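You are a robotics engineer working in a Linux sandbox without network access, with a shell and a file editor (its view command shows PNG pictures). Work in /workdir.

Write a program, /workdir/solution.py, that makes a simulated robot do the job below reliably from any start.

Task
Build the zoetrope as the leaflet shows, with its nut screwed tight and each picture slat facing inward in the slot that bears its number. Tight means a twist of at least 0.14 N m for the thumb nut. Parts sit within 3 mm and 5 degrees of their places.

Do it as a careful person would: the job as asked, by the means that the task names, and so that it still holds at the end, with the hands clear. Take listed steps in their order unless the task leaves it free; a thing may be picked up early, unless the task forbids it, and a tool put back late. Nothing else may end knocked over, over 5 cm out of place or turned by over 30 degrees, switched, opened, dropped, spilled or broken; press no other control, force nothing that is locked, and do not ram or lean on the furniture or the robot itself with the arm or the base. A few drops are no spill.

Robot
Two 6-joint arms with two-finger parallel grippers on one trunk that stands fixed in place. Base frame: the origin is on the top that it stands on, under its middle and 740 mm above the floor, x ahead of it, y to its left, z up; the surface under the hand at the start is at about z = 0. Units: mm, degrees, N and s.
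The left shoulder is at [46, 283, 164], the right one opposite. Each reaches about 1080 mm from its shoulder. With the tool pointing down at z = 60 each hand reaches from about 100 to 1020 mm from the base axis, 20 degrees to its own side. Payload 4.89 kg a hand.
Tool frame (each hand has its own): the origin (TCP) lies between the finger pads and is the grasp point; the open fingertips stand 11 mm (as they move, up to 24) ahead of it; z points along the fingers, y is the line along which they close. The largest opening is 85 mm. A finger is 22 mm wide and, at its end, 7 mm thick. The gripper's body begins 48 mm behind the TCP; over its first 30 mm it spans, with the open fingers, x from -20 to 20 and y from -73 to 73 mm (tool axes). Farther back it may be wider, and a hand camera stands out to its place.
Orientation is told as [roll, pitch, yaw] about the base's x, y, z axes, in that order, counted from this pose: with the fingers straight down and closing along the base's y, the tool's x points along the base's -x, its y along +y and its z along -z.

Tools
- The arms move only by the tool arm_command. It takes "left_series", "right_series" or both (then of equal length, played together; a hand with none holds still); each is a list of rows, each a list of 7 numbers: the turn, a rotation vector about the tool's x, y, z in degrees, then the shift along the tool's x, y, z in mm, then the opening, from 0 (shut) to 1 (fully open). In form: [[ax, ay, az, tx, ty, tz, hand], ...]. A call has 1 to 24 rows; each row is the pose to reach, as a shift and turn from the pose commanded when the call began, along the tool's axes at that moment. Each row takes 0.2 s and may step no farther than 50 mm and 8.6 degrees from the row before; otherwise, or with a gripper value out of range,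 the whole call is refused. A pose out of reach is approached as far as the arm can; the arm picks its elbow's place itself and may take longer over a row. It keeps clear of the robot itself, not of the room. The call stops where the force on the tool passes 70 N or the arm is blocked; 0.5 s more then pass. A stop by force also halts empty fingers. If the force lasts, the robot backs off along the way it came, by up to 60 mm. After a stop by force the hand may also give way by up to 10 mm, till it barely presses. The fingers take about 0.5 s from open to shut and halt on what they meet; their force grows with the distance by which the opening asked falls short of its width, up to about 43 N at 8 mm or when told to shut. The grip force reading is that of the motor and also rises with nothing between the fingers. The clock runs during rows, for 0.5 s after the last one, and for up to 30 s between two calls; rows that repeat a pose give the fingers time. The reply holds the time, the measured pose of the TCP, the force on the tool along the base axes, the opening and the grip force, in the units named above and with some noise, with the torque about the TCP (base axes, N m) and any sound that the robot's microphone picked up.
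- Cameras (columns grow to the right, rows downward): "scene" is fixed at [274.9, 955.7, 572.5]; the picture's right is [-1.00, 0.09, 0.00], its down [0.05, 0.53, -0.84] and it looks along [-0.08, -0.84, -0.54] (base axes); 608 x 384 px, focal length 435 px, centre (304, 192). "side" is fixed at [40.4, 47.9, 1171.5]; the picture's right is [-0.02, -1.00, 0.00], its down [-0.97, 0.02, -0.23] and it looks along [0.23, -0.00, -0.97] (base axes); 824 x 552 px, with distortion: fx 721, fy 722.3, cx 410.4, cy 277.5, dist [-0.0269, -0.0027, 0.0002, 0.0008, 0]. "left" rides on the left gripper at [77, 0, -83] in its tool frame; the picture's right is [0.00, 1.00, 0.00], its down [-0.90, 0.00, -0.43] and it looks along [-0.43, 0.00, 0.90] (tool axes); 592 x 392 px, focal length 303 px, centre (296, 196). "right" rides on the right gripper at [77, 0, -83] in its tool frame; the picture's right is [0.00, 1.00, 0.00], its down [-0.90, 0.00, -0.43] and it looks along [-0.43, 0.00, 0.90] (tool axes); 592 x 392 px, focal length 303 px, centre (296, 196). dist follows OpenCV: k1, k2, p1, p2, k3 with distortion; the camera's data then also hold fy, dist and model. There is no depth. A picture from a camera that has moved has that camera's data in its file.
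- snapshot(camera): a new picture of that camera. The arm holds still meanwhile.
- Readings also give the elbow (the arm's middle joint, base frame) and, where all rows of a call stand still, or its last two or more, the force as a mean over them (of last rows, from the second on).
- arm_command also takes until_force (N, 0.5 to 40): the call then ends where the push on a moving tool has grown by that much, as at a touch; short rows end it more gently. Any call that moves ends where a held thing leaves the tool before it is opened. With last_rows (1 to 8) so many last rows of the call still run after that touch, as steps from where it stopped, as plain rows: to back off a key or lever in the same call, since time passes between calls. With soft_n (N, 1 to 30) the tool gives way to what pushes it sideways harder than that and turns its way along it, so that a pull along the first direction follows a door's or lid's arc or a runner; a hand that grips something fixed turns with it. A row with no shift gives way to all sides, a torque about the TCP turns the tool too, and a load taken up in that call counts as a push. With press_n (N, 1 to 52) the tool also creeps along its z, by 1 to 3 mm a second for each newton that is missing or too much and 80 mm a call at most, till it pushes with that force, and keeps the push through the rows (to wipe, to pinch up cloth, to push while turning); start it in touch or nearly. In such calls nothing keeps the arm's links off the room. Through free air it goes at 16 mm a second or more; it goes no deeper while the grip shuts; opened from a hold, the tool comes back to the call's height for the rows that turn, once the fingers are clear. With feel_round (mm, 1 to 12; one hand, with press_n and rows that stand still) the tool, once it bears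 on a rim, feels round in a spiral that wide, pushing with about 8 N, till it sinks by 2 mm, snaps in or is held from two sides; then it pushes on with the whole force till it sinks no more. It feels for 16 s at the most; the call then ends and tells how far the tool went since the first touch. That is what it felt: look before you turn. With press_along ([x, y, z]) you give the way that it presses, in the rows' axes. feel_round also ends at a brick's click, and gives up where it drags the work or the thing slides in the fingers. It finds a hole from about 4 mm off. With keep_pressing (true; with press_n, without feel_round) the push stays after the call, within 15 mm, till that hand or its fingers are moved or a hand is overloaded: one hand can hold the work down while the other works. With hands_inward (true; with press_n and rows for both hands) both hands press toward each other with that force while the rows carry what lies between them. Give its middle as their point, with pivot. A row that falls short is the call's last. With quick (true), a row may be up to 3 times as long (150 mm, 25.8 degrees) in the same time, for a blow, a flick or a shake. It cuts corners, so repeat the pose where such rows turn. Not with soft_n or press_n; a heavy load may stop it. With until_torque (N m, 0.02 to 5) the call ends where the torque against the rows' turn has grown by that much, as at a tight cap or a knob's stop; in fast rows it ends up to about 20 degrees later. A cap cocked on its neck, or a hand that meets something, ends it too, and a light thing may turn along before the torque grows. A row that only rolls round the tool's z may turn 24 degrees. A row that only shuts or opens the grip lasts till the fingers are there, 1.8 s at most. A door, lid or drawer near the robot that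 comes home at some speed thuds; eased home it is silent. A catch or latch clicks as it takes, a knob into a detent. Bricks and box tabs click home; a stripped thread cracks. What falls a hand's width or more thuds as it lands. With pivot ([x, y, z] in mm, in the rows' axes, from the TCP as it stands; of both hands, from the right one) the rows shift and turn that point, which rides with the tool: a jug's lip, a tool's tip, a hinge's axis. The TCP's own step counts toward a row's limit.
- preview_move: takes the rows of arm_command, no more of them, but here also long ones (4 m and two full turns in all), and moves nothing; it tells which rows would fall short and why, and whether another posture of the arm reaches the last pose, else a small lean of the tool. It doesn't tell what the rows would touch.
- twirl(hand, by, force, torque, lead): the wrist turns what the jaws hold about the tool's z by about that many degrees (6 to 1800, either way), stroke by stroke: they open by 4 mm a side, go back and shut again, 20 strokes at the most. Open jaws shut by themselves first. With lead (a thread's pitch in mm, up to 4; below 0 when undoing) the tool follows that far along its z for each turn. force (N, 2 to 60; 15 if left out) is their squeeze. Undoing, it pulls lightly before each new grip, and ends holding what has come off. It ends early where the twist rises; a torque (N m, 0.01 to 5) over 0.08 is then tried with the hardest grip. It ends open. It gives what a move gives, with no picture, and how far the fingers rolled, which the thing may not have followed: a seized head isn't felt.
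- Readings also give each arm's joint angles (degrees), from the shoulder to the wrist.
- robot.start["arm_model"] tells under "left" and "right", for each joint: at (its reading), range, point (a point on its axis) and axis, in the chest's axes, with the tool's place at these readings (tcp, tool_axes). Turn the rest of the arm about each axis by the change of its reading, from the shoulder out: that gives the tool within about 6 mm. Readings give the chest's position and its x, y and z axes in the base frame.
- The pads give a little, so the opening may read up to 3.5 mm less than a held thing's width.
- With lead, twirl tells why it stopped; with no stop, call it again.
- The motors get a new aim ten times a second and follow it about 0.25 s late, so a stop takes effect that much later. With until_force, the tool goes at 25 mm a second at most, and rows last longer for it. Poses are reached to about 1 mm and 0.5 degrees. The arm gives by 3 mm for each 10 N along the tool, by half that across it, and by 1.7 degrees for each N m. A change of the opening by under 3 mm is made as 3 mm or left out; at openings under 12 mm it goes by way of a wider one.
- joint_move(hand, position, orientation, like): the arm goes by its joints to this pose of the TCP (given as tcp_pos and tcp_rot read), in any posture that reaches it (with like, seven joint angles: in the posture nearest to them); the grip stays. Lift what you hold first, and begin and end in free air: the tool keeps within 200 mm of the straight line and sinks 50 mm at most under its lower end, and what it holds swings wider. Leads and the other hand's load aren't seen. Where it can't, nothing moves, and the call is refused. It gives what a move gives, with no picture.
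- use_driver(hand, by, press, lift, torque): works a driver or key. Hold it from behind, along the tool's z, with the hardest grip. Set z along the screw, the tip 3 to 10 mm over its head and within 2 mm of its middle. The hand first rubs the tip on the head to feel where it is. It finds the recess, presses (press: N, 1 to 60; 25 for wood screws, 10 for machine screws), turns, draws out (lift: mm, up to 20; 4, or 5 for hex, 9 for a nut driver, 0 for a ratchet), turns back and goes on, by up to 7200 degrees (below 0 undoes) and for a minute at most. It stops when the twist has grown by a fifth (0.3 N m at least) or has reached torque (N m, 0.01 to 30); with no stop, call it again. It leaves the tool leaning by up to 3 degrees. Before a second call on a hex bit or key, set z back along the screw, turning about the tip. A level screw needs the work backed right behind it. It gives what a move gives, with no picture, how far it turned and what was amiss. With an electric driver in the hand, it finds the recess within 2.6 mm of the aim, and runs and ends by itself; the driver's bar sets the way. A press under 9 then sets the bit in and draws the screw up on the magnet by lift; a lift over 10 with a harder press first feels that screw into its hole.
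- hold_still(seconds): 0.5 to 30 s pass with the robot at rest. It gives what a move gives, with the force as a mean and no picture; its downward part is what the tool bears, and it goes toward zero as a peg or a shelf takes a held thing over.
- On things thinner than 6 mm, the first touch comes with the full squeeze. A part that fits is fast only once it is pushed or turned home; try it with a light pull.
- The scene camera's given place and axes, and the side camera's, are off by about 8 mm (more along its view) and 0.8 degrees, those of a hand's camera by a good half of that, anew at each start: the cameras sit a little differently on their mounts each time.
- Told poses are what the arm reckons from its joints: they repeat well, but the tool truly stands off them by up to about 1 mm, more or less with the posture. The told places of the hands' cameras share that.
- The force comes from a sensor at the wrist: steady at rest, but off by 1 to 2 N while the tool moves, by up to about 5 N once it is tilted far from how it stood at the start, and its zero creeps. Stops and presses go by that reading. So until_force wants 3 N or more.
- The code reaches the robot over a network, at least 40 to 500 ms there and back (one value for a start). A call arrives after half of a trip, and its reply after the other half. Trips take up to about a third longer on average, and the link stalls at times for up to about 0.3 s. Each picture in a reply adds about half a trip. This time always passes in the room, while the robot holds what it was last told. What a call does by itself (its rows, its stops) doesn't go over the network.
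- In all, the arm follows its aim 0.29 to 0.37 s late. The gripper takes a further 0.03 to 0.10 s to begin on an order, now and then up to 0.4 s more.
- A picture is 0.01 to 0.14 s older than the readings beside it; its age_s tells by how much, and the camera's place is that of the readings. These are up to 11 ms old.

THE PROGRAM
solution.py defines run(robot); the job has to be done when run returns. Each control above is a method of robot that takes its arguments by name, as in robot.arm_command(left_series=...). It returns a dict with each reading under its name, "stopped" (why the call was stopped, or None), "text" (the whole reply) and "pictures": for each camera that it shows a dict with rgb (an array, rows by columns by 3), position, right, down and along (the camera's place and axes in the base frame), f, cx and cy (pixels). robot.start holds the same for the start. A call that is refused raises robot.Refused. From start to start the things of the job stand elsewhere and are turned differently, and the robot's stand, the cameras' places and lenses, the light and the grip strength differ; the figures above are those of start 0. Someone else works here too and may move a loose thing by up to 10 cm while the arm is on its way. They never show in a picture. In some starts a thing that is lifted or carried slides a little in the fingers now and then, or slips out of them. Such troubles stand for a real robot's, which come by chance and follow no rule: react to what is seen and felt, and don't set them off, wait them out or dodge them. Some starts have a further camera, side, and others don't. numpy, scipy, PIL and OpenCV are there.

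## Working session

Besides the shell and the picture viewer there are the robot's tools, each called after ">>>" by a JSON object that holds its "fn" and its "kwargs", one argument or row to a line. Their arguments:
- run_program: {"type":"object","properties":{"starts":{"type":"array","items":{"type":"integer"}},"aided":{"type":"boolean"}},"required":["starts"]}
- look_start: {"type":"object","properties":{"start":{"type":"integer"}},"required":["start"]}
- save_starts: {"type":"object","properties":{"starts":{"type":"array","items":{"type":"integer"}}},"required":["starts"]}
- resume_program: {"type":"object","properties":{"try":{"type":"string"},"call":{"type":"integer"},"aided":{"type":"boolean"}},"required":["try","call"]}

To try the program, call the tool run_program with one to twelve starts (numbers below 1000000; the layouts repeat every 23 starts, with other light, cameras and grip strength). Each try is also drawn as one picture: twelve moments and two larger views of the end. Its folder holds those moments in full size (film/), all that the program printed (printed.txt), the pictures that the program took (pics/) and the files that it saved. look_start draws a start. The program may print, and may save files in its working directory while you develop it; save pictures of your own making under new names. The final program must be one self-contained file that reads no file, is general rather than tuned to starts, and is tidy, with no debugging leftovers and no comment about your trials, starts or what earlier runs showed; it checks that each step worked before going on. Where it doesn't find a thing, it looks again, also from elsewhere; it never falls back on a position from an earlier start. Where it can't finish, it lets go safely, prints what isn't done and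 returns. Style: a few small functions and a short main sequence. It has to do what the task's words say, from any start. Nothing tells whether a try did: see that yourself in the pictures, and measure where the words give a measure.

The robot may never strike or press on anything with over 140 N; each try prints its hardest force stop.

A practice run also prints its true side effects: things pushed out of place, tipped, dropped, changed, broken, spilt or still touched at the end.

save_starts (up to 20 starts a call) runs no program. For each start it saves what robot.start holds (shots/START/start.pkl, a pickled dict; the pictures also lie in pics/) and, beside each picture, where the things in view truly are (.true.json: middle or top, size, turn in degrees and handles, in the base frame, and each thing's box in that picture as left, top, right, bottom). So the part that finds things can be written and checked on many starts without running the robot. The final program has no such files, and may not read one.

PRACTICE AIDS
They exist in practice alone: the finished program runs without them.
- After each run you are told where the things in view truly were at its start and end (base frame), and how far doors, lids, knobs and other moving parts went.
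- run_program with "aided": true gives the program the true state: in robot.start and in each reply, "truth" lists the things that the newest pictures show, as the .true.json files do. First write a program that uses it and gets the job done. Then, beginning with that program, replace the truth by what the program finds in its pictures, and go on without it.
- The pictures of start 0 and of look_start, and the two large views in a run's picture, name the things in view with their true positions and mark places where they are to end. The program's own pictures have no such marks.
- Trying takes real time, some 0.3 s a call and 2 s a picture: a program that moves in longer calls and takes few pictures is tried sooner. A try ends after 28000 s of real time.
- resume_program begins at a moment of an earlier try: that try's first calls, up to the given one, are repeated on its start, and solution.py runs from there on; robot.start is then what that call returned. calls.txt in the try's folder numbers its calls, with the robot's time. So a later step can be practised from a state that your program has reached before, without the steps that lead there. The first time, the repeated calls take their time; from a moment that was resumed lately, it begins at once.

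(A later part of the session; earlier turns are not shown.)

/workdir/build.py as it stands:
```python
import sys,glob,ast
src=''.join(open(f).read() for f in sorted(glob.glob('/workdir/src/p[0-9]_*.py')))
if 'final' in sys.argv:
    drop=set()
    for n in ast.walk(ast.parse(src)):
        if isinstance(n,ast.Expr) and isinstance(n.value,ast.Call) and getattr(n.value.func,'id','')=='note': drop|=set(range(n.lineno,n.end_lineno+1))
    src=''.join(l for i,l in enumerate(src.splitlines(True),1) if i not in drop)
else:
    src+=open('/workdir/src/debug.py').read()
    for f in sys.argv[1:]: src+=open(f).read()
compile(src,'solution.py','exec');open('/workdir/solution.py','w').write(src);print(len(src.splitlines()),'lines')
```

```bash
cd /workdir; cat src/p3*; cat src/p4*
```

```text
# ---------------------------------------------------------------- seeing

CAMERA = frame(76.84, 0, -83.14, 90, 0, -25.55)  # in the tool's frame
MOUNT_PLAY = np.array([5, 5, 7, .5, .5, .5])  # how far a camera may sit off, in its own axes
ON_TABLE = np.array([20, 20, 0, 10, 0, 0])  # how far a fit may move a thing: x, y, z, yaw, pitch, roll


class View:
    """A hand camera's picture in log colour, with a mask of what is hidden."""

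    def __init__(self, hand, picture, screens):
        self.hand, self.focal = hand, picture["f"]
        self.centre = np.array([picture["cx"], picture["cy"]]) - .5
        self.told = np.eye(4)
        self.told[:3, :3] = Rotation.from_matrix(np.transpose([picture[k] for k in ("right", "down", "along")])).as_matrix()
        self.told[:3, 3] = picture["position"] - hand.camera_bias
        self.tool = self.told @ inv(CAMERA)
        self.image = np.log(cv2.GaussianBlur(picture["rgb"].astype(np.float32), (0, 0), .7) + 6)
        self.fingers = self.mask(placed(self.tool, fingers(hand.read("finger_gap"))))
        self.hidden = self.fingers | self.mask(screens)

    def unscreened(self):
        """The same picture, for what isn't behind the slats."""
        view = copy(self)
        view.hidden = self.fingers
        return view

    def eye(self):
        return (self.told @ self.hand.mount)[:3, 3]

    def project(self, points, mount=None):
        local = carry(inv(self.told @ (self.hand.mount if mount is None else mount)), points)
        return self.focal * local[..., :2] / np.maximum(local[..., 2:], 5) + self.centre

    def mask(self, solids):
        mask = np.zeros(self.image.shape[:2], np.uint8)
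        for solid in solids:
            cv2.fillConvexPoly(mask, cv2.convexHull(self.project(corners(solid)).round().astype(np.int32)), 1)
        mask[[0, -1]] = mask[:, [0, -1]] = 1
        return cv2.dilate(mask, np.ones((7, 7), np.uint8)) > 0

    def lookup(self, table, pixels):
        column, row = np.moveaxis(pixels.round().astype(int), -1, 0)
        return table[np.clip(row, 0, table.shape[0] - 1), np.clip(column, 0, table.shape[1] - 1)]

    def sample(self, pixels):
        return cv2.remap(self.image, pixels.astype(np.float32), None, cv2.INTER_LINEAR, borderMode=cv2.BORDER_REPLICATE)

    def colour(self, points):
        """The median log colour at those of the points that show, or None."""
        pixels = self.project(points)
        shown = ~self.lookup(self.hidden, pixels)
        return np.median(self.lookup(self.image, pixels[shown]), 0) if shown.mean() > .5 else None


def outline(edges, eye):
    """The edges' points as seen from the eye: where a wall faces it, the foot of that wall."""
    facing = ((eye[..., None, :] - edges[:, :3]) * edges[:, 6:9]).sum(-1) > 0
    return edges[:, :3] - (facing * edges[:, 12])[..., None] * [0, 0, 1]


def scan(view, edges, base, shifts, width):
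    """For each shift of the base frame, the share of the edges that the picture bears out."""
    edges = turned(edges, base)
    points = outline(edges, view.eye() - shifts) + shifts[:, None]
    inner, outer = (view.project(points + side * width * edges[:, 6:9]) for side in (-1, 1))
    shown = ~view.lookup(view.hidden, inner) & ~view.lookup(view.hidden, outer)
    step = ((view.lookup(view.image, outer) - view.lookup(view.image, inner)) * edges[:, 9:12]).sum(-1)
    return (np.clip(step, -.5, 1) * shown).sum(1) / np.maximum(shown.sum(1), .5 * len(edges))


def search(view, edges, base, span, step, yaws=(0,), allowed=None):
    """The best matching frame within a span (x, y) of the base frame, and its score."""
    axes = [np.arange(-reach, reach + .1, step) for reach in span]
    shifts = np.array(np.meshgrid(*axes, [0])).reshape(3, -1).T
    if allowed:
        shifts = shifts[allowed(shifts + base[:3, 3])]
    best = -1, base
    for yaw in yaws:
        for part in np.array_split(shifts, len(shifts) // 2000 + 1) if len(shifts) else ():
            scores = scan(view, edges, base @ frame(yaw=yaw), part, max(1.5, .9 * step))
            if scores.max() > best[0]:
                best = scores.max(), frame(*part[scores.argmax()]) @ base @ frame(yaw=yaw)
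    return best


def match(view, edges, matrix, reach):
    """Pairs each visible model point with the clearest fitting edge within reach (pixels) along its normal."""
    points = outline(edges, carry(inv(matrix), view.eye()))
    pixels, ahead, beyond = (view.project(carry(matrix, points + shift)) for shift in (0, edges[:, 3:6], edges[:, 6:9]))
    along = (ahead - pixels) / norm(ahead - pixels, axis=1, keepdims=True)
    normal = along[:, ::-1] * [-1, 1]
    normal *= np.sign(((beyond - pixels) * normal).sum(1, keepdims=True))
    offsets = np.arange(-reach - 1, reach + 1.1, .25)
    across = pixels[:, None] + offsets[:, None] * normal[:, None]
    profile = sum(view.sample(across + side * along[:, None]) for side in (-1, 0, 1)) / 3
    slope = ((profile[:, 8:] - profile[:, :-8]) * edges[:, None, 9:12]).sum(-1)
    peak = np.clip(slope.argmax(1), 1, slope.shape[1] - 2)
    before, top, after = (slope[np.arange(len(peak)), peak + k] for k in (-1, 0, 1))
    offset = offsets[4:][peak] + .125 * (before - after) / np.minimum(before - 2 * top + after, -1e-6)
    shown = ~view.lookup(view.hidden, pixels)
    good = shown & (top > .25) & (top >= before) & (top >= after)
    return points[good], (pixels + offset[:, None] * normal)[good], normal[good], shown.sum()


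def fit(views, edges, start, freedom, tune=False, reaches=(6, 4, 2.5, 2)):
    """Moves a model from its start until it lies on the pictures' edges; with tune, the camera's mount too.

    Returns the frame and the share of the visible model points that lie on an edge.
    """
    hand = views[0].hand
    scale = np.r_[freedom, MOUNT_PLAY * tune]
    free = np.flatnonzero(scale)
    state = np.zeros(12)

    def misses(state, pairs):
        matrix, mount = start @ frame(*state[:6]), frame(*state[6:]) if tune else hand.mount
        return np.concatenate([((view.project(carry(matrix, points), mount) - pixels) * normals).sum(1)
                               for view, (points, pixels, normals, _) in zip(views, pairs)])

    for reach in reaches:
        if tune:
            hand.mount = frame(*state[6:])
        pairs = [match(view, edges, start @ frame(*state[:6]), reach) for view in views]
        for _ in range(4):
            miss = misses(state, pairs)
            slopes = np.transpose([(misses(state + .01 * np.eye(12)[k], pairs) - miss) / .01 for k in free])
            weighted = slopes.T / (1 + (miss / (reach / 4)) ** 2)
            prior = scale[free] ** -2.0
            state[free] -= np.linalg.solve(weighted @ slopes + np.diag(prior), weighted @ miss + prior * state[free])
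    if tune:
        hand.mount = frame(*state[6:])
    shown = max(sum(pair[3] for pair in pairs), .3 * len(edges) * len(views))
    return start @ frame(*state[:6]), (np.abs(misses(state, pairs)) < 1).sum() / shown


def unlikeness(colour):
    """How far a log colour, taken against cream, is from each number's colour."""
    difference = colour - COLOURS
    return norm(difference - .7 * difference.mean(1, keepdims=True), axis=1)


def number_drum(view, drum):
    """Turns the drum's frame by whole slots until each disc has its number's colour."""
    cream = view.colour(carry(drum, ring(36, 6, DARK)[:, :3]))
    discs = [view.colour(carry(drum @ slot(n, 57.25), ring(10, 0, DARK, 16)[:, :3])) for n in range(1, 13)]
    costs = np.zeros(12)
    for k, colour in enumerate(discs):
        if colour is not None and cream is not None:
            costs += np.roll(np.minimum(unlikeness(colour - cream), .6), -k)
    return drum @ frame(yaw=30 * costs.argmin())


def band_colour(view, slat):
    def patch(ys, zs):
        return view.colour(carry(slat, np.array([(-2, y, z) for y in ys for z in zs])))
    band, cream = (patch((-14, -12, 12, 14), zs) for zs in (range(70, 91, 4), range(48, 63, 3)))
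    return None if band is None or cream is None else band - cream


def fingers(gap):
    half = gap / 2
    tip = finger_tip(gap)
    return [box((-x, x), (side * inner, side * outer), z) for side in (-1, 1) for x, inner, outer, z in (
        (11, half, half + 8, (tip - 38, tip)), (11, half, half + 15, (tip - 45, tip - 18)),
        (18, half, half + 24, (-48, tip - 38)), (18, half, half / 2 + 48, (-48, tip / 2 - 44)))]


def finger_tip(gap):
    """How far ahead of the TCP the fingertips stand at that opening."""
    return np.sqrt(57 ** 2 - (gap / 2 - 7) ** 2) - 33.2


# ---------------------------------------------------------------- moving

def waypoints(start, poses, step, turn):
    """Poses along straight lines, no more than step (mm) and turn (degrees) apart."""
    path = []
    for pose in poses:
        change = pose - start
        count = int(max(1, np.ceil(norm(change[:3]) / step), np.ceil(np.abs(change[3:]).sum() / turn)))
        path += [start + change * (k + 1) / count for k in range(count)]
        start = pose
    return path


class Hand:
    """One arm with its gripper and camera. Both hands share the newest readings."""

    def __init__(self, robot, side, readings):
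        self.robot, self.side, self.readings = robot, side, readings
        self.sign = 1 if side == "left" else -1
        self.base = np.array([60, 420 * self.sign, 164])
        self.rest = np.array([520, 350, 380, 0, 0, 0] if side == "left" else [450, -300, 380, 0, 0, 0], float)
        self.mount, self.calibrated = np.eye(4), False  # how the camera sits off its told place
        self.camera_bias = readings["pictures"][side]["position"] - (self.tool() @ CAMERA)[:3, 3]
        self.gap = 85  # the opening asked for
        self.load = self.grip = None  # what it holds, and that thing's frame in the tool's

    def read(self, name):
        return self.readings[f"{self.side}_{name}"]

    def pose(self):
        """The measured pose; its yaw counts whole turns as the last joint does."""
        roll, pitch, yaw = self.read("tcp_rot")
        joints = self.read("joint angles")
        turned_to = self.sign * (joints[6] - joints[0])
        return np.array([*self.read("tcp_pos"), turned_to + wrap(yaw - turned_to), pitch, roll])

    def tool(self):
        return tool_frame(self.pose())

    def heading(self, tool):
        """Where the arm points, seen from above, with the tool in that frame."""
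        x, y, _ = carry(tool, np.array([0, 0, -242])) - self.base
        return np.degrees(np.arctan2(y, x) + self.sign * np.arcsin(127 / max(np.hypot(x, y), 127)))

    def pose_for(self, tool):
        """The pose of a tool frame, with the yaw that the last joint can take."""
        yaw, pitch, roll = Rotation.from_matrix((tool @ DOWN)[:3, :3]).as_euler("ZYX", degrees=True)
        heading = self.heading(tool)
        return np.array([*tool[:3, 3], heading + wrap(yaw - heading), pitch, roll])

    def twist(self, pose):
        return abs(pose[3] - self.heading(tool_frame(pose)))

    def solids(self, pose, gap):
        tool = tool_frame(pose)
        shoulder = frame(*self.base, self.heading(tool) - 90 * self.sign, 90)
        return placed(tool, fingers(gap) + HAND_BODY), placed(shoulder, [SHOULDER])

    def rows(self, origin, path):
        rows = [np.zeros(7)]
        for pose in path:
            step = inv(tool_frame(origin)) @ tool_frame(pose)
            turn = Rotation.from_matrix(step[:3, :3]).as_rotvec(degrees=True)
            if norm(turn - rows[-1][:3]) > 180:  # the same turn, counted on past half a turn
                turn -= 360 * turn / norm(turn)
            rows.append(np.r_[turn, step[:3, 3], self.gap / 85])
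        return {f"{self.side}_series": [row.tolist() for row in rows[1:]]}

    def call(self, control, **arguments):
        reply = getattr(self.robot, control)(**arguments)
        self.readings.update(reply)
        return reply["stopped"]

    def reaches(self, poses):
        rows = self.rows(self.pose(), waypoints(self.pose(), poses, 400, 80))
        return "every row is in reach" in self.robot.preview_move(**rows)["text"]

    def move(self, *poses):
        """Through free air; anything else is trouble."""
        origin = self.pose()
        path = waypoints(origin, poses, 45, 8.4)
        for part in (path[first:first + 20] for first in range(0, len(path), 20)):
            stopped = self.call("arm_command", **self.rows(origin, part))
            origin = part[-1]
            self.check_load()
            if stopped:
                raise Trouble(f"the {self.side} arm stopped: {stopped}")
        if np.abs(self.pose() - poses[-1]).max() > 5:
            raise Trouble(f"the {self.side} arm fell short of its aim")

    def feel(self, pose, force):
        """Slowly toward a pose; True if it touched something on the way."""
        stopped = self.call("arm_command", **self.rows(self.pose(), waypoints(self.pose(), [pose], 10, 4)), until_force=force)
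        note("feel", self.side, self.pose() - pose, self.read("ft_force"), stopped)
        self.check_load()
        return bool(stopped)

    def set_gap(self, gap):
        self.gap = gap
        self.call("arm_command", **self.rows(self.pose(), [self.pose()] * 3))

    def release(self, gap):
        self.load = self.grip = None
        self.set_gap(gap)

    def holds(self, name):
        return abs(self.read("finger_gap") - GRIPS[kind_of(name)].width) < 2.5

    def check_load(self):
        if self.load and not self.holds(self.load):
            name, self.load = self.load, None
            raise Trouble(f"the {kind_of(name)} slipped out of the fingers")
```

```bash
cd /workdir; cat src/p5*
```

```text
# ---------------------------------------------------------------- the bench: where things are, and how to get there

Grip = namedtuple("Grip", "width opening")  # the fingers' gap when they hold it, and when they pass it
GRIPS = {"collar": Grip(35, 52), "nut": Grip(29.5, 44), "drum": Grip(27.5, 48), "hoop": Grip(16.5, 40),
         "slat": Grip(4, 20), "foot": Grip(47.5, 66)}
ROUGH = dict(EDGES, foot=EDGES["foot"][::3], drum=DRUM_OUTLINE, hoop=EDGES["hoop"][::2])
LOOKOUTS = {"left": [(420, 300, 380, 0, 25), (330, 90, 330, 0, 25), (360, 330, 350, -70, 20), (300, 60, 300, -150, 10)],
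            "right": [(420, -170, 380, 0, 25), (330, 50, 330, 0, 25), (360, -280, 350, 70, 20), (300, 0, 300, 150, 10)]}


class Bench:
    def __init__(self, robot):
        self.robot = robot
        readings = dict(robot.start)
        self.hands = self.left, self.right = [Hand(robot, side, readings) for side in ("left", "right")]
        self.things = {}  # name: frame, of all that is not in a hand
        self.seated = []  # the slats in the drum

    def put(self, name, matrix):
        self.things[name] = matrix
        if name == "drum":
            self.things.update({number: matrix @ slot(number) for number in self.seated})

    def solids(self, names):
        return [solid for name in names for solid in placed(self.things[name], SOLID[kind_of(name)])]

    def clearance(self, hand, poses, gap, load=None, grip=None, ignore=()):
        """The least room that the hand, its load and the arm's shoulder have at these poses."""
        things = np.vstack([[9999, 0, 0]] + [carry(matrix, SURFACE[kind_of(name)]) for name, matrix in self.things.items()
                                             if name != load and name not in ignore])
        everything = np.vstack([things, FIXTURES])
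        least = np.inf
        for pose in poses:
            body, shoulder = hand.solids(pose, gap)
            body += placed(tool_frame(pose) @ grip, SOLID[kind_of(load)]) if load and grip is not None else []
            near = np.vstack([[9999, 0, 0], everything[norm(everything - pose[:3], axis=1) < 260]])
            least = min(least, distance(shoulder[0], things), *(distance(solid, near) for solid in body))
        return least

    def route(self, hand, target):
        """Up, across and down: the lowest way with room to spare."""
        start, best = hand.pose(), None
        gap = hand.read("finger_gap") if hand.load else max(hand.gap, hand.read("finger_gap"))
        for lift in range(0, 300, 25):
            height = max(start[2], target[2]) + lift
            ends = [raised(pose, height - pose[2]) for pose in (start, target)]
            room = self.clearance(hand, [ends[0]] + waypoints(ends[0], ends[1:], 20, 15), gap, hand.load, hand.grip)
            if best is None or room > best[0] + 3:
                best = room, ends
            if room > 15 or height > 330:
                break
        if best[0] < 3:
            raise Trouble(f"there is no clear way for the {hand.side} hand")
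        return [end for end, pose in zip(best[1], (start, target)) if end[2] > pose[2] + 1] + [target]

    def park(self, hand):
        if norm(hand.pose()[:3] - hand.rest[:3]) > 10:
            hand.move(*self.route(hand, np.r_[hand.rest[:3], hand.pose()[3:] if hand.load else hand.rest[3:]]))

    def make_way(self, hand):
        self.park(self.right if hand is self.left else self.left)

    def travel(self, hand, target):
        self.make_way(hand)
        hand.move(*self.route(hand, np.array(target, float)))

    def choose(self, options, room, what):
        """The cheapest of (cost, hand, poses, ...) that has room and is in reach; tight ones count as dearer."""
        queue = [(option[0], k, None, option) for k, option in enumerate(options)
                 if all(option[1].twist(pose) < 166 for pose in option[2])]
        heapq.heapify(queue)
        while queue:
            cost, k, space, option = heapq.heappop(queue)
            hand, poses = option[1:3]
            if space is None:
                space = room(*option[1:])
                if space > 2:
                    heapq.heappush(queue, (cost + 3 * max(0, 12 - space), k, space, option))
                continue
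            self.make_way(hand)
            if hand.reaches([raised(poses[0], 100), *poses]):
                note("chose", what, hand.side, poses[0], "cost", cost, "room", space)
                return option[1:]
            note("unreachable", hand.side, poses)
        raise Trouble(f"there is no way to {what}")

    def look(self, hand):
        picture = self.robot.snapshot(camera=hand.side)["pictures"][hand.side]
        return View(hand, picture, self.solids(name for name in self.things if kind_of(name) == "slat"))

    def look_from(self, hand, poses):
        """A picture from the first of these poses that will do."""
        options = [(5 * k, hand, [hand.pose_for(tool_frame(pose))]) for k, pose in enumerate(poses)]
        _, (pose,) = self.choose(options, lambda hand, poses: self.clearance(hand, poses, hand.gap), "get a view")
        self.travel(hand, pose)
        return self.look(hand)

    def measure(self, view, name, span=40):
        """Updates a thing's frame from a picture, if it shows near where it was; tells whether it did."""
        kind, found = kind_of(name), self.things[name]
        if kind == "slat":
            found, support = fit([view.unscreened()], slat_edges(name), found, [5, 5, 0, 0, 0, 0])
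        else:
            found = search(view, ROUGH[kind], found, (span, span), 3)[1]
            found = search(view, ROUGH[kind], found, (3, 3), 1)[1]
            if kind == "drum":
                found = number_drum(view, search(view, EDGES[kind], found, (2, 2), 2, range(-14, 16, 2))[1])
            freedom = [20, 20, 0 if view.hand.calibrated else 10, 10 * (kind == "drum"), 0, 0]
            found, support = fit([view], EDGES[kind], found, freedom)
            found[2, 3] = self.things[name][2, 3]
        note("measure", name, view.hand.side, found, "support", support, "moved", apart(found, self.things[name]))
        if support > .4:
            self.put(name, found)
        return support > .4

    def spot(self, view, name):
        """Looks for a thing all over the table in one picture; tells whether it is there."""
        kind = kind_of(name)
        taken = [(matrix, SOLID[kind_of(other)][0]) for other, matrix in self.things.items()
                 if other != name and kind_of(other) in ("drum", "rack", "foot")]

        def allowed(points):
            free = (points[:, 0] < 520) & (np.abs(points[:, 1]) < 680)
            for matrix, (_, half, radius) in taken:
                local = np.abs(carry(inv(matrix), points)[:, :2])
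                free &= norm(local, axis=1) > radius if radius else (local > half[:2]).any(1)
            return free & (np.sign(points[:, 1] - 85) == view.hand.sign if kind == "rack" else True)

        step = {"collar": 3, "nut": 4, "rack": 6}.get(kind, 5)
        score, found = search(view, ROUGH[kind], frame(290, view.eye()[1]), (250, 420), step,
                              range(-20, 21, 5) if kind == "rack" else (0,), allowed)
        note("spot", name, view.hand.side, found, score)
        if score > {"collar": .72, "nut": .8}.get(kind, .6):
            self.put(name, found)
            return True
        return False

    def find(self, name, hands):
        """Looks for a thing from one lookout after another."""
        self.things.pop(name, None)
        for poses in zip(*(LOOKOUTS[hand.side] for hand in hands)):
            for hand, pose in zip(hands, poses):
                if self.spot(self.look_from(hand, [np.r_[pose, 0]]), name):
                    return
        raise Trouble(f"the {name} is nowhere to be seen")

    def nearest_hands(self, name):
        """The free hands, the one on the thing's side first."""
        side = self.things[name][1, 3] - 40 if name in self.things else 0
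        return sorted((hand for hand in self.hands if not hand.load), key=lambda hand: -hand.sign * side)

    def inspect(self, hand, name, viewpoints):
        """Measures a thing from close by, searching for it if it is no longer there; returns the picture."""
        for _ in range(3):
            before = self.things[name]
            view = self.look_from(hand, viewpoints(before))
            if not self.measure(view, name):
                self.find(name, sorted(self.nearest_hands(name), key=lambda other: other is not hand))
            elif apart(before, self.things[name]) < 25:
                return view
        raise Trouble(f"the {name} can't be made out")
```

```bash
cd /workdir; cat src/p6*; cat src/p7*; cat src/debug.py
```

```text
# ---------------------------------------------------------------- getting to know the cameras and the parts

SPINDLE_TIP, COLLAR_SEAT, DRUM_SEAT, NUT_START, SLOT_DEPTH, HOOP_SEAT = 100, 50, 64, 98, 14, 157


def above(height, yaw, aside=0):
    """Viewpoints over a thing: about that yaw first, then others."""
    return lambda thing: [np.r_[carry(frame(*thing[:2, 3], height, yaw + turn), np.array([0, aside, 0])), yaw + turn, 0, 0]
                          for turn in (0, 25, -25, 60, -60, 120, -120)]


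def calibrate(bench, hand, name, height):
    """Finds how the hand's camera sits, by seeing one thing from all round and from two heights."""
    for _ in range(3):
        middle = hand.heading(bench.things[name] @ frame(z=height) @ DOWN)
        views, places = [], []
        for turn, lift, aside in ((-110, 0, 0), (0, 0, 0), (110, 0, 0), (55, 130, -110), (-55, 130, 110)):
            views.append(bench.inspect(hand, name, above(height + lift, middle + turn, aside)))
            places.append(bench.things[name])
        start = places[1].copy()
        start[:3, 3] = np.mean([place[:3, 3] for place in places[:3]], 0)
        found, support = fit(views, EDGES[name], start, ON_TABLE * [1, 1, 1, name == "drum", 1, 1], True, (16, 12, 7, 4, 2.5, 2))
        each = [fit([view], EDGES[name], found, [5, 5, 0, 0, 0, 0])[0] for view in views]
        note("calibrate", hand.side, name, found, hand.mount, support, [apart(place, found) for place in each])
        if support > .6 and max(apart(place, found) for place in each) < 1.5:
            hand.calibrated = True
            return bench.put(name, found)
    raise Trouble(f"the {hand.side} camera's views of the {name} don't agree")


def read_rack(bench, hand):
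    """The frame and band colour of each slat in the hand's rack."""
    name = f"{hand.side} rack"
    rack, yaw = bench.things[name], yaw_of(bench.things[name])
    views = [bench.look_from(hand, [np.r_[carry(rack, np.array([x, -hand.sign * y, 165])), yaw, 0, 0] for y in ys]).unscreened()
             for x, ys in ((-95, (25, 50, 0)), (5, (0, 10)))]
    rack = search(views[0], RACK_FRONT, rack, (30, 10), 2, (-3, -1.5, 0, 1.5, 3))[1]
    rack, support = fit(views, RACK_FRONT, rack, ON_TABLE)
    slats = [rack @ place for place in RACK_SLOTS]
    colours = [band_colour(views[k > 3], slat) for k, slat in enumerate(slats)]
    note("rack", rack, support)
    if support < .3 or any(colour is None for colour in colours):
        raise Trouble(f"the slats in the {name} can't be read")
    bench.put(name, rack)
    return list(zip(slats, colours))


def survey(bench):
    bench.things.clear()
    for hand in bench.hands:
        hand.move(np.r_[hand.pose()[:2], 380, hand.pose()[3:]])
    for hand, names in ((bench.right, ("right rack", "hoop")), (bench.left, ("left rack", "drum", "foot", "collar", "nut"))):
        view = bench.look_from(hand, [np.r_[LOOKOUTS[hand.side][0], 0]])
        for name in names:
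            if not bench.spot(view, name):
                bench.find(name, [hand] if "rack" in name else bench.hands)
        bench.things.update({n: bench.things[names[0]] @ place for n, place in enumerate(RACK_SLOTS, 4 - 3 * hand.sign)})
    slats = []
    for hand in bench.hands:
        calibrate(bench, hand, "foot", 150)
        slats += read_rack(bench, hand)
    costs = np.array([unlikeness(colour) for _, colour in slats])
    for k, index in zip(*linear_sum_assignment(costs)):
        if costs[k, index] > .6:
            raise Trouble("a slat's colour fits no number")
        bench.put(int(index) + 1, slats[k][0])


# ---------------------------------------------------------------- picking up

def grasps(name):
    """(cost, the tool's frame in the thing's) for the ways to take hold of it."""
    def tool(z, pitch=0, back=0):
        return frame(z=z, pitch=pitch) @ frame(z=back) @ DOWN

    kind, turns = kind_of(name), range(0, 360, 15)
    if kind == "slat":
        return [(abs(pitch), frame(yaw=yaw) @ frame(z=72) @ tool(0, pitch, 15)) for yaw in (90, -90) for pitch in (0, 10, 20, -10, 30)]
    if kind == "drum":
        return [(abs(pitch - 30) / 2, frame(yaw=yaw) @ frame(pitch / 6) @ tool(z, pitch))
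                for yaw in turns for pitch, z in ((15, 33), (25, 33), (35, 33), (45, 32))]
    if kind == "hoop":
        return [(0, frame(yaw=yaw) @ frame(88.5, yaw=side) @ tool(25.5)) for yaw in turns for side in (90, -90)]
    leans = {"collar": ((0, 24.5), (15, 26.5), (-15, 26.5)), "nut": ((0, 24.5),), "foot": ((0, 60),)}[kind]
    return [(2 * abs(pitch), frame(yaw=yaw) @ frame(pitch / 4) @ tool(z, pitch)) for yaw in turns for pitch, z in leans]


def plan_grasp(bench, name, hands, target=None):
    """The hand and the grasp for a thing; with a target, one that also serves to put it there."""
    thing, opening = bench.things[name], GRIPS[kind_of(name)].opening
    options = []
    for rank, hand in enumerate(hands):
        for cost, grasp in grasps(name):
            poses = [hand.pose_for(place @ grasp) for place in (thing, target) if place is not None]
            options.append((cost + 40 * rank + hand.twist(poses[0]) / 15, hand, poses, grasp))

    def room(hand, poses, grasp):
        return bench.clearance(hand, [raised(pose, lift) for pose in poses for lift in (0, 15, 35, 60, 100)], opening, name)

    hand, _, grasp = bench.choose(options, room, f"take the {kind_of(name)}")
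    return hand, grasp


def viewpoints(hand, name, grasp):
    """From where to measure a thing that is about to be taken."""
    if kind_of(name) == "slat":
        return lambda slat: [hand.pose_for(slat @ frame(x, y, z) @ DOWN)
                             for x, z in ((-10, 145), (5, 160), (20, 190)) for y in (0, -35, 35, -70, 70)]
    return lambda thing: [raised(hand.pose_for(thing @ grasp), lift) for lift in (90, 120, 160, 200)]


def take(bench, name, hands=None, target=None):
    """Picks a thing up and returns the hand that holds it."""
    kind = kind_of(name)
    if name not in bench.things:
        bench.find(name, bench.nearest_hands(name))
    for _ in range(3):
        planned = bench.things[name]
        hand, grasp = plan_grasp(bench, name, hands or bench.nearest_hands(name), target)
        hand.gap = GRIPS[kind].opening
        bench.inspect(hand, name, viewpoints(hand, name, grasp))
        if apart(planned, bench.things[name]) < 8 and abs(wrap(yaw_of(planned) - yaw_of(bench.things[name]))) < 5:
            break
    else:
        raise Trouble(f"the {kind} doesn't stay in its place")
    pose = hand.pose_for(bench.things[name] @ grasp)
    bench.travel(hand, raised(pose, 50))
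    hand.move(raised(pose, 38 if kind == "slat" else 26))
    if hand.feel(pose, 8) and hand.pose()[2] > pose[2] + 3:
        raise Trouble(f"the fingers met something on their way to the {kind}")
    before = hand.tool()
    hand.set_gap(0)
    note("closed", name, hand.read("finger_gap"), hand.read("grasp_force"), inv(hand.tool()) @ before)
    if not hand.holds(name):
        raise Trouble(f"the fingers missed the {kind}")
    # The fingers centre the thing along their line; across it, it lies as it was found.
    hand.load, hand.grip = name, inv(grasp)
    hand.grip[[0, 2], 3] = (inv(hand.tool()) @ bench.things.pop(name))[[0, 2], 3]
    return hand


def check_grip(hand, view):
    """Measures anew how a round part lies in the fingers."""
    view = view.unscreened()
    kind = kind_of(hand.load)
    freedom = [5, 5, 5, 5 * (kind == "drum"), 5, 5] if kind in ("drum", "hoop") else [5, 5, 5, 0, 0, 0]
    found, support = fit([view], EDGES[kind], view.tool @ hand.grip, freedom, reaches=(10, 6, 4, 2.5, 2))
    note("grip", hand.load, hand.grip, "seen", inv(view.tool) @ found, support,
         "free", inv(view.tool) @ fit([view], EDGES[kind], found, [5, 5, 5, 0, 5, 5])[0])
    if support > .4:
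        hand.grip = inv(view.tool) @ found


# ---------------------------------------------------------------- putting in place

def bring(bench, hand, target, lift):
    """Carries a round part to a height over its place, turned as suits the arm; returns that turn."""
    turns = [frame(yaw=yaw) for yaw in range(0, 360, 15)]
    options = [(abs(pose[3] - hand.pose()[3]) / 10 + hand.twist(pose) / 20, hand, [pose], turn)
               for turn in turns for pose in [hand.pose_for(target @ turn @ inv(hand.grip))]]
    _, (pose,), turn = bench.choose(
        options, lambda hand, poses, _: bench.clearance(hand, [poses[0], raised(poses[0], lift)], GRIPS[hand.load].opening,
                                                        ignore=("foot", "collar", "drum", *bench.seated)),
        f"put the {hand.load} on")
    bench.travel(hand, raised(pose, lift))
    return turn


def lower(hand, target, rim, probes, force=5):
    """Lowers the load to its place; where it stands on the rim, that far up, tries beside it."""
    for x, y in probes:
        pose = hand.pose_for(target @ frame(x, y) @ inv(hand.grip))
        hand.move(raised(pose, max(rim + 3, hand.pose()[2] - pose[2] - 5)))
        hand.feel(raised(pose, -4), force)
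        short = hand.pose()[2] - pose[2]
        if 3 < short < rim - 4:
            hand.feel(raised(hand.pose(), -short - 4), 3 * force)
            short = hand.pose()[2] - pose[2]
        note("lower", hand.load, (x, y), "short", short)
        if abs(short) < 3:
            return
        hand.move(raised(hand.pose(), max(0, rim - short) + 4))
    raise Trouble(f"the {kind_of(hand.load)} won't go into its place")


def let_go(bench, hand, lift=45):
    name = hand.load
    bench.put(name, hand.tool() @ hand.grip)
    hand.release(GRIPS[kind_of(name)].opening)
    hand.move(raised(hand.pose(), lift))


def on_spindle(bench, height):
    return frame(*bench.things["foot"][:2, 3], height)


ROUND_PROBES = [(0, 0)] + [(r * np.cos(a), r * np.sin(a)) for r, n in ((1.6, 6), (3.2, 10)) for a in np.arange(n) * 2 * np.pi / n]


def mount_collar(bench):
    hand = take(bench, "collar", [bench.left, bench.right])
    turn = bring(bench, hand, on_spindle(bench, COLLAR_SEAT), 65)
    view = bench.look(hand)
    if not bench.measure(view, "foot"):
        raise Trouble("the foot is not where it was")
    check_grip(hand, view)
    lower(hand, on_spindle(bench, COLLAR_SEAT) @ turn, SPINDLE_TIP - COLLAR_SEAT, ROUND_PROBES)
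    let_go(bench, hand, 70)


def mount_drum(bench):
    bench.inspect(bench.left, "foot", above(150, bench.left.pose()[3]))
    hand = take(bench, "drum", [bench.left])
    turn = bring(bench, hand, on_spindle(bench, DRUM_SEAT), 55)
    check_grip(hand, bench.look(hand))
    lower(hand, on_spindle(bench, DRUM_SEAT) @ turn, SPINDLE_TIP - DRUM_SEAT, ROUND_PROBES)
    let_go(bench, hand, 70)
    bench.put("drum", on_spindle(bench, DRUM_SEAT) @ frame(yaw=yaw_of(bench.things["drum"])))


def tune_cameras(bench):
    for hand in bench.hands:
        calibrate(bench, hand, "drum", 180)


def mount_nut(bench):
    hand = bench.right if bench.right.load else take(bench, "nut", [bench.right, bench.left])
    turn = bring(bench, hand, frame(*bench.things["drum"][:2, 3], NUT_START), 25)
    view = bench.look(hand)
    if not bench.measure(view, "drum", 9):
        raise Trouble("the drum is not where it was")
    check_grip(hand, view)
    pose = hand.pose_for(frame(*bench.things["drum"][:2, 3], NUT_START) @ turn @ inv(hand.grip))
    hand.move(raised(pose, 8))
    if not hand.feel(raised(pose, -6), 4):
        raise Trouble("the nut misses the spindle")
    stopped = hand.call("arm_command", **hand.rows(hand.pose(), [hand.pose()] * 3), press_n=8, feel_round=3)
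    note("nut felt", hand.pose() - pose)
    if "two sides" not in str(stopped):
        raise Trouble("the nut doesn't find the thread")
    hand.load = None
    for _ in range(5):
        stopped = hand.call("twirl", hand=hand.side, by=720, lead=1.25, force=20, torque=.2)
        note("twirl", hand.pose(), stopped)
        if stopped:
            break
    bench.put("nut", frame(*bench.things["drum"][:2, 3], 91))
    hand.release(44)
    hand.move(raised(hand.pose(), 50))


SLOT_PROBES = [(0, 0), (1.5, 0), (-1.5, 0), (0, 2), (0, -2), (1.5, 2), (-1.5, 2), (1.5, -2), (-1.5, -2)]


def set_slat(bench, number):
    hand = take(bench, number, target=bench.things["drum"] @ slot(number))
    hand.move(raised(hand.pose(), 35))
    bench.travel(hand, raised(hand.pose_for(bench.things["drum"] @ slot(number) @ inv(hand.grip)), SLOT_DEPTH + 22))
    view = bench.look(hand)
    if not bench.measure(view, "drum", 9):
        raise Trouble("the drum is not where it was")
    drum = fit([view], EDGES["drum"], bench.things["drum"], [5, 5, 5, 5, 3, 3])[0]
    note("drum6", drum, "slot shift", inv(bench.things["drum"] @ slot(number, z=20)) @ drum @ slot(number, z=20))
    lower(hand, bench.things["drum"] @ slot(number), SLOT_DEPTH, SLOT_PROBES)
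    bench.seated.append(number)
    let_go(bench, hand)


def mount_hoop(bench):
    hand = take(bench, "hoop")
    turn = bring(bench, hand, frame(*bench.things["drum"][:2, 3], HOOP_SEAT), 35)
    view = bench.look(hand)
    bench.measure(view, "drum", 9)
    check_grip(hand, view)
    pose = hand.pose_for(frame(*bench.things["drum"][:2, 3], HOOP_SEAT) @ turn @ inv(hand.grip))
    hand.move(raised(pose, 20))
    hand.feel(raised(pose, -15), 5)
    note("hoop", hand.tool() @ hand.grip)
    let_go(bench, hand)
    view = bench.look_from(hand, above(300, hand.pose()[3])(bench.things["drum"])).unscreened()
    note("hoop seen", *fit([view], EDGES["hoop"], bench.things["hoop"], [5, 5, 5, 0, 5, 5]), bench.things["drum"])


def run(robot):
    bench = Bench(robot)
    steps = [("finding the parts", survey), ("the collar", mount_collar), ("the drum", mount_drum), ("cameras", tune_cameras), ("the nut", mount_nut)]
    steps += [(f"slat {n}", partial(set_slat, number=n)) for n in (10, 11, 12, 1, 2, 3, 4, 5, 6, 7, 8, 9)]
    steps += [("the hoop", mount_hoop)]
    for k, (what, step) in enumerate(steps):
        note("STEP", what)
        for _ in range(3):
            try:
                step(bench)
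                break
            except (Trouble, robot.Refused) as trouble:
                note("TROUBLE", trouble)
                print(what, trouble)
                if any(hand.load for hand in bench.hands) or "slipped" in str(trouble):
                    for hand in bench.hands:
                        bench.look(hand)
                    return
                for hand in bench.hands:
                    if hand.pose()[2] < 200:
                        hand.set_gap(max(hand.read("finger_gap"), 20))
                        hand.move(raised(hand.pose(), 50))
        else:
            break
    for hand in bench.hands:
        bench.park(hand)


# ---- development only
import pickle, traceback, time
LOGF = None; PICS = []; CLOCK = [0]; TRUTH = {}; STATES = {}
def _fmt(a):
    if isinstance(a, np.ndarray) and a.shape == (4, 4):
        return "<" + _fmt(np.r_[a[:3, 3], Rotation.from_matrix(a[:3, :3]).as_euler("ZYX", degrees=True)]) + ">"
    if isinstance(a, (np.ndarray, list, tuple)): return "[" + " ".join(_fmt(x) for x in a) + "]"
    if isinstance(a, (float, np.floating)): return f"{a:.2f}" if abs(a) < 10 else f"{a:.1f}"
    return str(a)
def note(*a):
    LOGF.write(f"{CLOCK[0]:.0f} #{CLOCK[1]} " + " ".join(_fmt(x) for x in a) + "\n"); LOGF.flush()
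def _inhand(o, always):
    for h in BENCH[0].hands:
        if h.load and o.get("truth") and h.grip is not None:
            est = h.tool() @ h.grip; k = kind_of(h.load); mid = carry(est, np.array([0, 0, {"slat": 47.5, "drum": 13, "collar": 7, "hoop": 10, "nut": 8, "foot": 50}[k]]))
            ts = [t for t in o["truth"] if k in t["name"].split()]
            if ts:
                t = min(ts, key=lambda t: norm(t["centre"] - mid)); d = h.tool()[:3, :3].T @ (t["centre"] - mid)
                bad = norm(d) > 2 or abs(t["tilt"] - tilt_of(est)) > 1.6
                if bad or always: note("truth-in-hand" + ("!!" if bad else ""), h.load, d, "tilt", t["tilt"], tilt_of(est), "at", h.pose()[:3], "gap", h.read("finger_gap"))
class Spy:
    def __init__(s, robot):
        s.robot = robot; s.start = robot.start; s.Refused = robot.Refused; s.state = dict(robot.start)
    def __getattr__(s, name):
        def call(**kw):
            o = getattr(s.robot, name)(**kw)
            CLOCK[1] += 1
            if "t" in o: CLOCK[0] = o["t"]
            if name == "snapshot":
                PICS.append(dict(call=CLOCK[1], side=kw["camera"], pic=o["pictures"][kw["camera"]], truth=o.get("truth"), tag="",
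                                 state={k: v for k, v in s.state.items() if k not in ("pictures", "truth", "arm_model")},
                                 things=dict(BENCH[0].things), seated=list(BENCH[0].seated), hands={h.side: (h.mount.copy(), h.load, None if h.grip is None else h.grip.copy(), h.camera_bias) for h in BENCH[0].hands}))
                _inhand(o, True)
            elif name != "preview_move":
                s.state.update(o)
                if BENCH: BENCH[0].left.readings.update(o); _inhand(o, False)
                extra = [l for l in o["text"].split("\n") if l and not l.startswith(("left", "right", "chest", "t:")) and not (l.startswith("stopped") and "touch" in l)]
                if extra and not ("until_force" in kw and len(extra) == 1 and o["stopped"]): note("reply", name, extra)
            elif "every row" not in o["text"]: note("preview", o["text"][:200].replace("\n", " "))
            return o
        return call
BENCH = []
_init = Bench.__init__
def _spy_init(self, robot):
    _init(self, robot); BENCH[:] = [self]
Bench.__init__ = _spy_init
_run = run
def run(robot):
    global LOGF
    LOGF = open("log.txt", "w"); CLOCK[:] = [0, 0]; t = time.process_time()
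    try: _run(Spy(robot))
    except Exception: print(traceback.format_exc()[-900:])
    finally:
        note("END cpu", time.process_time() - t)
        for p in PICS: p["pic"] = dict(p["pic"], rgb=cv2.imencode(".png", p["pic"]["rgb"])[1])
        pickle.dump(PICS, open("pics.pkl", "wb"))
```

```bash
cd /workdir; cat resume.py; cat exp_common.py; cat pv.py; cat ob.py; ls runs | tail -40; ls v
```

```text
# python3 resume.py RUN SNAPSHOT_CALL experiment.py : solution.py that restores the bench as it was at that snapshot
import sys,pickle,glob,base64,subprocess
P={p['call']:p for p in pickle.load(open(glob.glob(f'/workdir/runs/{sys.argv[1]}/pics.pkl')[0],'rb'))}
p=P[int(sys.argv[2])]
st=dict(things={k:v.tolist() for k,v in p['things'].items()},seated=p['seated'],call=p['call'],
        hands={s:[x.tolist() if hasattr(x,'tolist') else x for x in h] for s,h in p['hands'].items()})
open('/tmp/res.py','w').write('''
STATE = %r
def restore(robot):
    o = robot.hold_still(seconds=.5)
    robot.start = dict(o, pictures={s: dict(position=np.zeros(3)) for s in ("left", "right")})
    b = Bench(robot); b.things.update({k: np.array(v) for k, v in STATE["things"].items()}); b.seated = STATE["seated"]
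    for h in b.hands:
        m, h.load, g, bias = STATE["hands"][h.side][:4]
        h.mount, h.grip, h.camera_bias, h.calibrated = np.array(m), None if g is None else np.array(g), np.array(bias), True
        h.gap = 0 if h.load else h.read("finger_gap")
    return b
def _run(robot): experiment(restore(robot), robot)
''' % st)
subprocess.run(['python3','build.py','/tmp/res.py',sys.argv[3]])
C=dict(CAM,ax=.03,ay=-.49,az=-.07,tx=-.39,ty=-6.07,tz=7.1)
def drumm(P,v,k):
    out=[]
    for a in np.radians(P['yaw']-30*np.arange(12)):
        e=np.array([np.cos(a),np.sin(a),0]);t=np.array([-e[1],e[0],0]);c=np.array([P['x'],P['y'],P['z']+19.6])+86.3*e
        out.append((*circle(P['x']+57.25*e[0],P['y']+57.25*e[1],P['z']+6,12.1,16),1))
        cs=[c+2.2*e-18.3*t,c+2.2*e+18.3*t,c-2.2*e+18.3*t,c-2.2*e-18.3*t]
        for i in range(4): out.append((*seg(cs[i],cs[(i+1)%4],6 if i%2==0 else 1),1))
    return out
def seedrum(L,tag,P):
    o=L.snap(tag);truth(o,'drum')
    return fit([V(tag+'.pkl')],drumm,P,['x','y','z','yaw'],(9,5,3,2),mask=lambda u:(u[:,0]<6)|(u[:,0]>585)|(u[:,1]<6)|(u[:,1]>385)|((u[:,1]>240)&(abs(u[:,0]-298)<60)))
def near(o,p):
    for t in o['truth']:
        if 'slat' in t['name'] and np.linalg.norm(np.array(t['centre'][:2])-p[:2])<25: print('   slat',t['centre'],t['yaw'],t['tilt'],t['foot_top_z'])
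from off import *
class PH:
    def __init__(s,side,p):
        s.side=side;s.mount,s.load,s.grip,s.camera_bias=p['hands'][side][:4];s.state=p['state'];s.calibrated=True;s.sign=1 if side=='left' else -1
    def read(s,k): return s.state[s.side+'_'+k]
def pics(run): 
    return {p['call']:p for p in pickle.load(open(glob.glob(f'/workdir/runs/{run}/pics.pkl')[0],'rb'))}
def pview(p,screens=()):
    pic=dict(p['pic'],rgb=cv2.imdecode(p['pic']['rgb'],1));v=View(PH(p['side'],p),pic,screens);v.rgb=pic['rgb'];v.p=p;v.things=p['things']
    v.truth={t['name'].split()[-1]:t for t in p.get('truth') or []};return v
if __name__=='__main__':
    P=pics(sys.argv[1]);cs=[int(c) for c in sys.argv[2:]] or list(P)
    ims=[]
    for c in cs:
        im=draw(pview(P[c]),[],1);cv2.putText(im,str(c),(5,20),0,.7,(0,255,255),2);ims.append(im)
    sheet(ims,min(len(ims),2 if len(ims)<5 else 3))
# offline bench from a saved snapshot
from pv import *
G=load_src('p1','p2','p3','p4','p5','p6');G['note']=lambda *a:None
globals().update({k:v for k,v in G.items() if not k.startswith('__')})
class FR:
    def __init__(s,st): s.start=dict(st,pictures={h:dict(position=np.zeros(3)) for h in('left','right')})
    def preview_move(s,**k): return dict(text='every row is in reach')
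def obench(p):
    b=Bench(FR(p['state']));b.things.update(p['things']);b.seated=list(p['seated'])
    for h in b.hands: h.mount,h.load,h.grip,h.camera_bias=p['hands'][h.side][:4];h.calibrated=True
    b.make_way=lambda h:None
    return b
003_start0
004_start0
005_start0
006_start0
007_start0
008_start0
009_start0
010_start1
010_start2
010_start3
010_start4
011_start0
011_start10
011_start11
011_start5
011_start6
011_start7
011_start8
011_start9
012_start0
012_start2
013_start0
014_start0
014_start2
014_start3
015_start2
016_start2
017_start0
017_start1
017_start10
017_start11
017_start25
017_start3
017_start4
017_start5
017_start6
017_start7
017_start8
017_start9
018_start4
M.pkl
P0.pkl
a.png
b.png
leaf.png
scene.png
side.png
```

View /workdir/start0/pics/000_side.png

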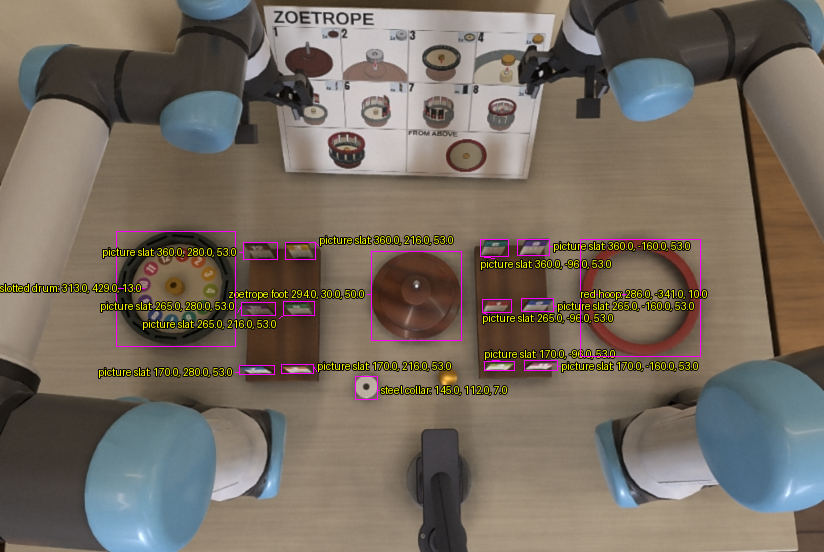

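View /workdir/start0/pics/000_scene.png

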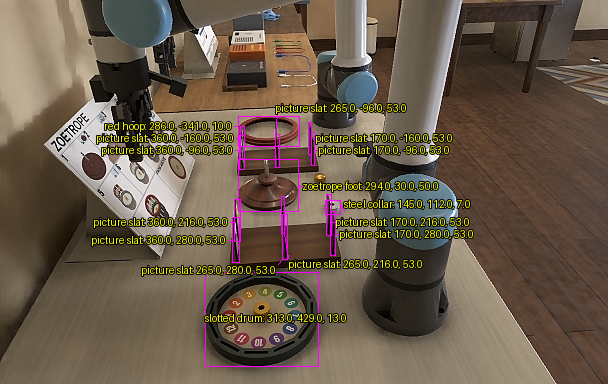

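```bash
cd /workdir; export OMP_NUM_THREADS=1; tail -n 12 runs/017_start3/log.txt | cut -c1-220; echo; tail -n 14 runs/017_start7/log.txt | cut -c1-220; echo; grep -n -B6 -m1 TROUBLE runs/017_start1/log.txt | cut -c1-200; cat off.py | head -40; grep -c '!!' runs/017*/log.txt
```

```text
583 #245 feel right [0.37 0.49 35.3 0.06 0.10 -0.10] [0.10 -0.30 2.20] stopped in row 2 (right hand): the force on the tool changed by as much as was asked; the commanded pose now lies on the row's line, as far along as 
583 #245 lower 1 [1.50 -2] short 31.3
585 #246 truth-in-hand!! 1 [5.10 1.04 31.0] tilt 28 0.10 at [409.1 108.8 192.5] gap 4.00
586 #247 truth-in-hand!! 1 [4.16 -0.77 31.0] tilt 28 0.30 at [405.9 108.0 188.5] gap 4.00
588 #248 truth-in-hand!! 1 [4.96 -0.84 30.8] tilt 28 0.10 at [406.1 107.8 188.3] gap 4.00
588 #248 feel right [0.17 -0.35 35.3 0.06 0.00 -0.10] [0.70 0.10 2.50] stopped in row 2 (right hand): the force on the tool changed by as much as was asked; the commanded pose now lies on the row's line, as far along as 
588 #248 lower 1 [-1.50 -2] short 31.3
589 #249 truth-in-hand!! 1 [4.18 -0.92 30.8] tilt 28 0.14 at [405.0 107.9 192.3] gap 4.00
589 #249 TROUBLE the slat won't go into its place
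589 #250 truth-in-hand!! 1 [4.18 -0.92 30.8] tilt 28 0.14 at [405.0 107.9 192.3] gap 4.00
589 #251 truth-in-hand!! 1 [4.18 -0.92 30.8] tilt 28 0.14 at [405.0 107.9 192.3] gap 4.00
589 #251 END cpu 9.43

589 #235 drum6 <[335.2 131.0 64.0 -0.47 -0.04 0.14]> slot shift <[0.06 -0.08 -0.10 -0.04 0.10 0.10]>
594 #237 feel left [0.11 -0.49 2.30 -0.17 0.20 0.10] [0.30 0.60 1.00] stopped in row 4 (left hand): the force on the tool changed by as much as was asked; the commanded pose now lies on the row's line, as far along as th
594 #237 lower 3 [0 0] short -1.70
598 #239 STEP slat 4
604 #242 chose take the slat right [220.7 -45.5 92.0 90.0 0.00 0.00] cost 2.76 room 13.3
604 #243 chose get a view right [210.7 -45.5 150.0 0.03 0.00 0.00] cost 0 room 26.3
609 #245 measure 4 right <[220.2 -45.4 5.00 0.03 0.00 0.00]> support 0.74 moved 0.57
618 #248 feel right [0.15 -0.44 0.60 -0.23 -0.20 0.20] [-0.50 -0.30 -0.60] None
620 #249 closed 4 3.80 16.0 <[0.00 -0.00 0.20 -0.00 0.00 -0.10]>
621 #250 truth-in-hand!! 4 [1.49 0.17 34.1] tilt 0 0.22 at [220.3 -44.9 127.4] gap 4.90
622 #251 truth-in-hand!! 4 [1.37 -0.18 61.8] tilt 0 0.32 at [220.0 -45.3 155.1] gap 0.00
622 #251 reply arm_command [stopped in row 1 (right hand): the held thing left the tool; the commanded pose is now the measured one]
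622 #251 TROUBLE the slat slipped out of the fingers
622 #253 END cpu 9.81

33-60 #46 chose get a view right [296.0 173.8 280.0 -4.44 0.00 0.00] cost 0 room 121.3
34-64 #48 measure foot right <[298.2 67.1 0.00 0.00 0.00 0.00]> support 0.89 moved 11.1
35-64 #48 calibrate right foot <[293.9 62.2 0.00 0.00 0.00 0.00]> <[-8.37 -3.06 -4.04 0.37 0.39 -0.14]> 0.85 [0.12 0.05 0.07 0.12 0.13]
36-64 #49 chose get a view right [173.0 -102.6 165.0 0.00 0.00 0.00] cost 0 room 53.6
37-67 #52 chose get a view right [273.0 -127.6 165.0 -0.00 0.00 0.00] cost 0 room 53.6
38-69 #54 rack <[266.4 -129.4 0.00 -0.22 0.00 0.00]> 0.47
39:69 #54 TROUBLE the slats in the right rack can't be read
import pickle,glob,sys,time
def load_src(*parts):
    g={}
    exec(compile(''.join(open(f).read() for p in parts for f in sorted(glob.glob(f'/workdir/src/{p}_*.py'))),'src','exec'),g);return g
globals().update({k:v for k,v in load_src('p1','p2','p3').items() if not k.startswith('__')})
np.set_printoptions(precision=2,suppress=True,linewidth=200)
class FH:
    def __init__(s,side,st):
        s.side=side;s.mount=np.eye(4);s.state=st;r,p,y=st[side+'_tcp_rot']
        s.camera_bias=st['pictures'][side]['position']-(tool_frame([*st[side+'_tcp_pos'],y,p,r])@CAMERA)[:3,3]
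    def read(s,k): return s.state[s.side+'_'+k]
def load(s):
    L,st,TR=pickle.load(open(glob.glob(f'/workdir/runs/01[01]_start{s}/log.pkl')[0],'rb'))
    return L,{h:FH(h,st) for h in('left','right')},TR
def view(l,H,screens=()):
    h=H[l['side']];h.state=l['state'];v=View(h,l['pic'],screens);v.rgb=l['pic']['rgb'];v.truth={t['name'].split()[-1]:t for t in l.get('truth') or []};return v
def draw(v,items,scale=2,mask=False,crop=None):
    im=cv2.resize((255*(v.rgb[...,::-1]/255)**.7).astype(np.uint8),None,fx=scale,fy=scale,interpolation=cv2.INTER_CUBIC)
    if mask:
        cs,_=cv2.findContours(cv2.resize(v.hidden.astype(np.uint8),None,fx=scale,fy=scale),cv2.RETR_LIST,cv2.CHAIN_APPROX_NONE);cv2.drawContours(im,cs,-1,(0,255,0),1)
    for e,T in items:
        for a in v.project(carry(T,outline(e,carry(inv(T),v.eye())))): 
            if abs(a).max()<2000: cv2.circle(im,tuple(int(x) for x in np.round(((a+.5)*scale-.5)*16)),16,(255,255,0),-1,cv2.LINE_AA,4)
    if crop is not None:
        c=(v.project(np.array(crop[0],float))*scale).astype(int);r=crop[1]
        im=cv2.copyMakeBorder(im,r+600,r+600,r+600,r+600,0)[max(0,c[1]+600):,max(0,c[0]+600):][:2*r,:2*r]
    return im
def sheet(ims,cols,out='v/a.png'):
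    h=max(i.shape[0] for i in ims);w=max(i.shape[1] for i in ims)
    ims=[cv2.copyMakeBorder(i,0,h-i.shape[0],0,w-i.shape[1],0) for i in ims]
    while len(ims)%cols: ims.append(np.zeros_like(ims[0]))
    cv2.imwrite(out,np.vstack([np.hstack(ims[i:i+cols]) for i in range(0,len(ims),cols)]))
def par(T): return np.r_[T[:3,3],Rotation.from_matrix(T[:3,:3]).as_euler('ZYX',degrees=True)]
runs/017_start0/log.txt:8
runs/017_start1/log.txt:4
runs/017_start10/log.txt:2
runs/017_start11/log.txt:1
runs/017_start25/log.txt:7
runs/017_start3/log.txt:38
runs/017_start4/log.txt:4
runs/017_start5/log.txt:6
runs/017_start6/log.txt:5
runs/017_start7/log.txt:11
runs/017_start8/log.txt:12
runs/017_start9/log.txt:12
```

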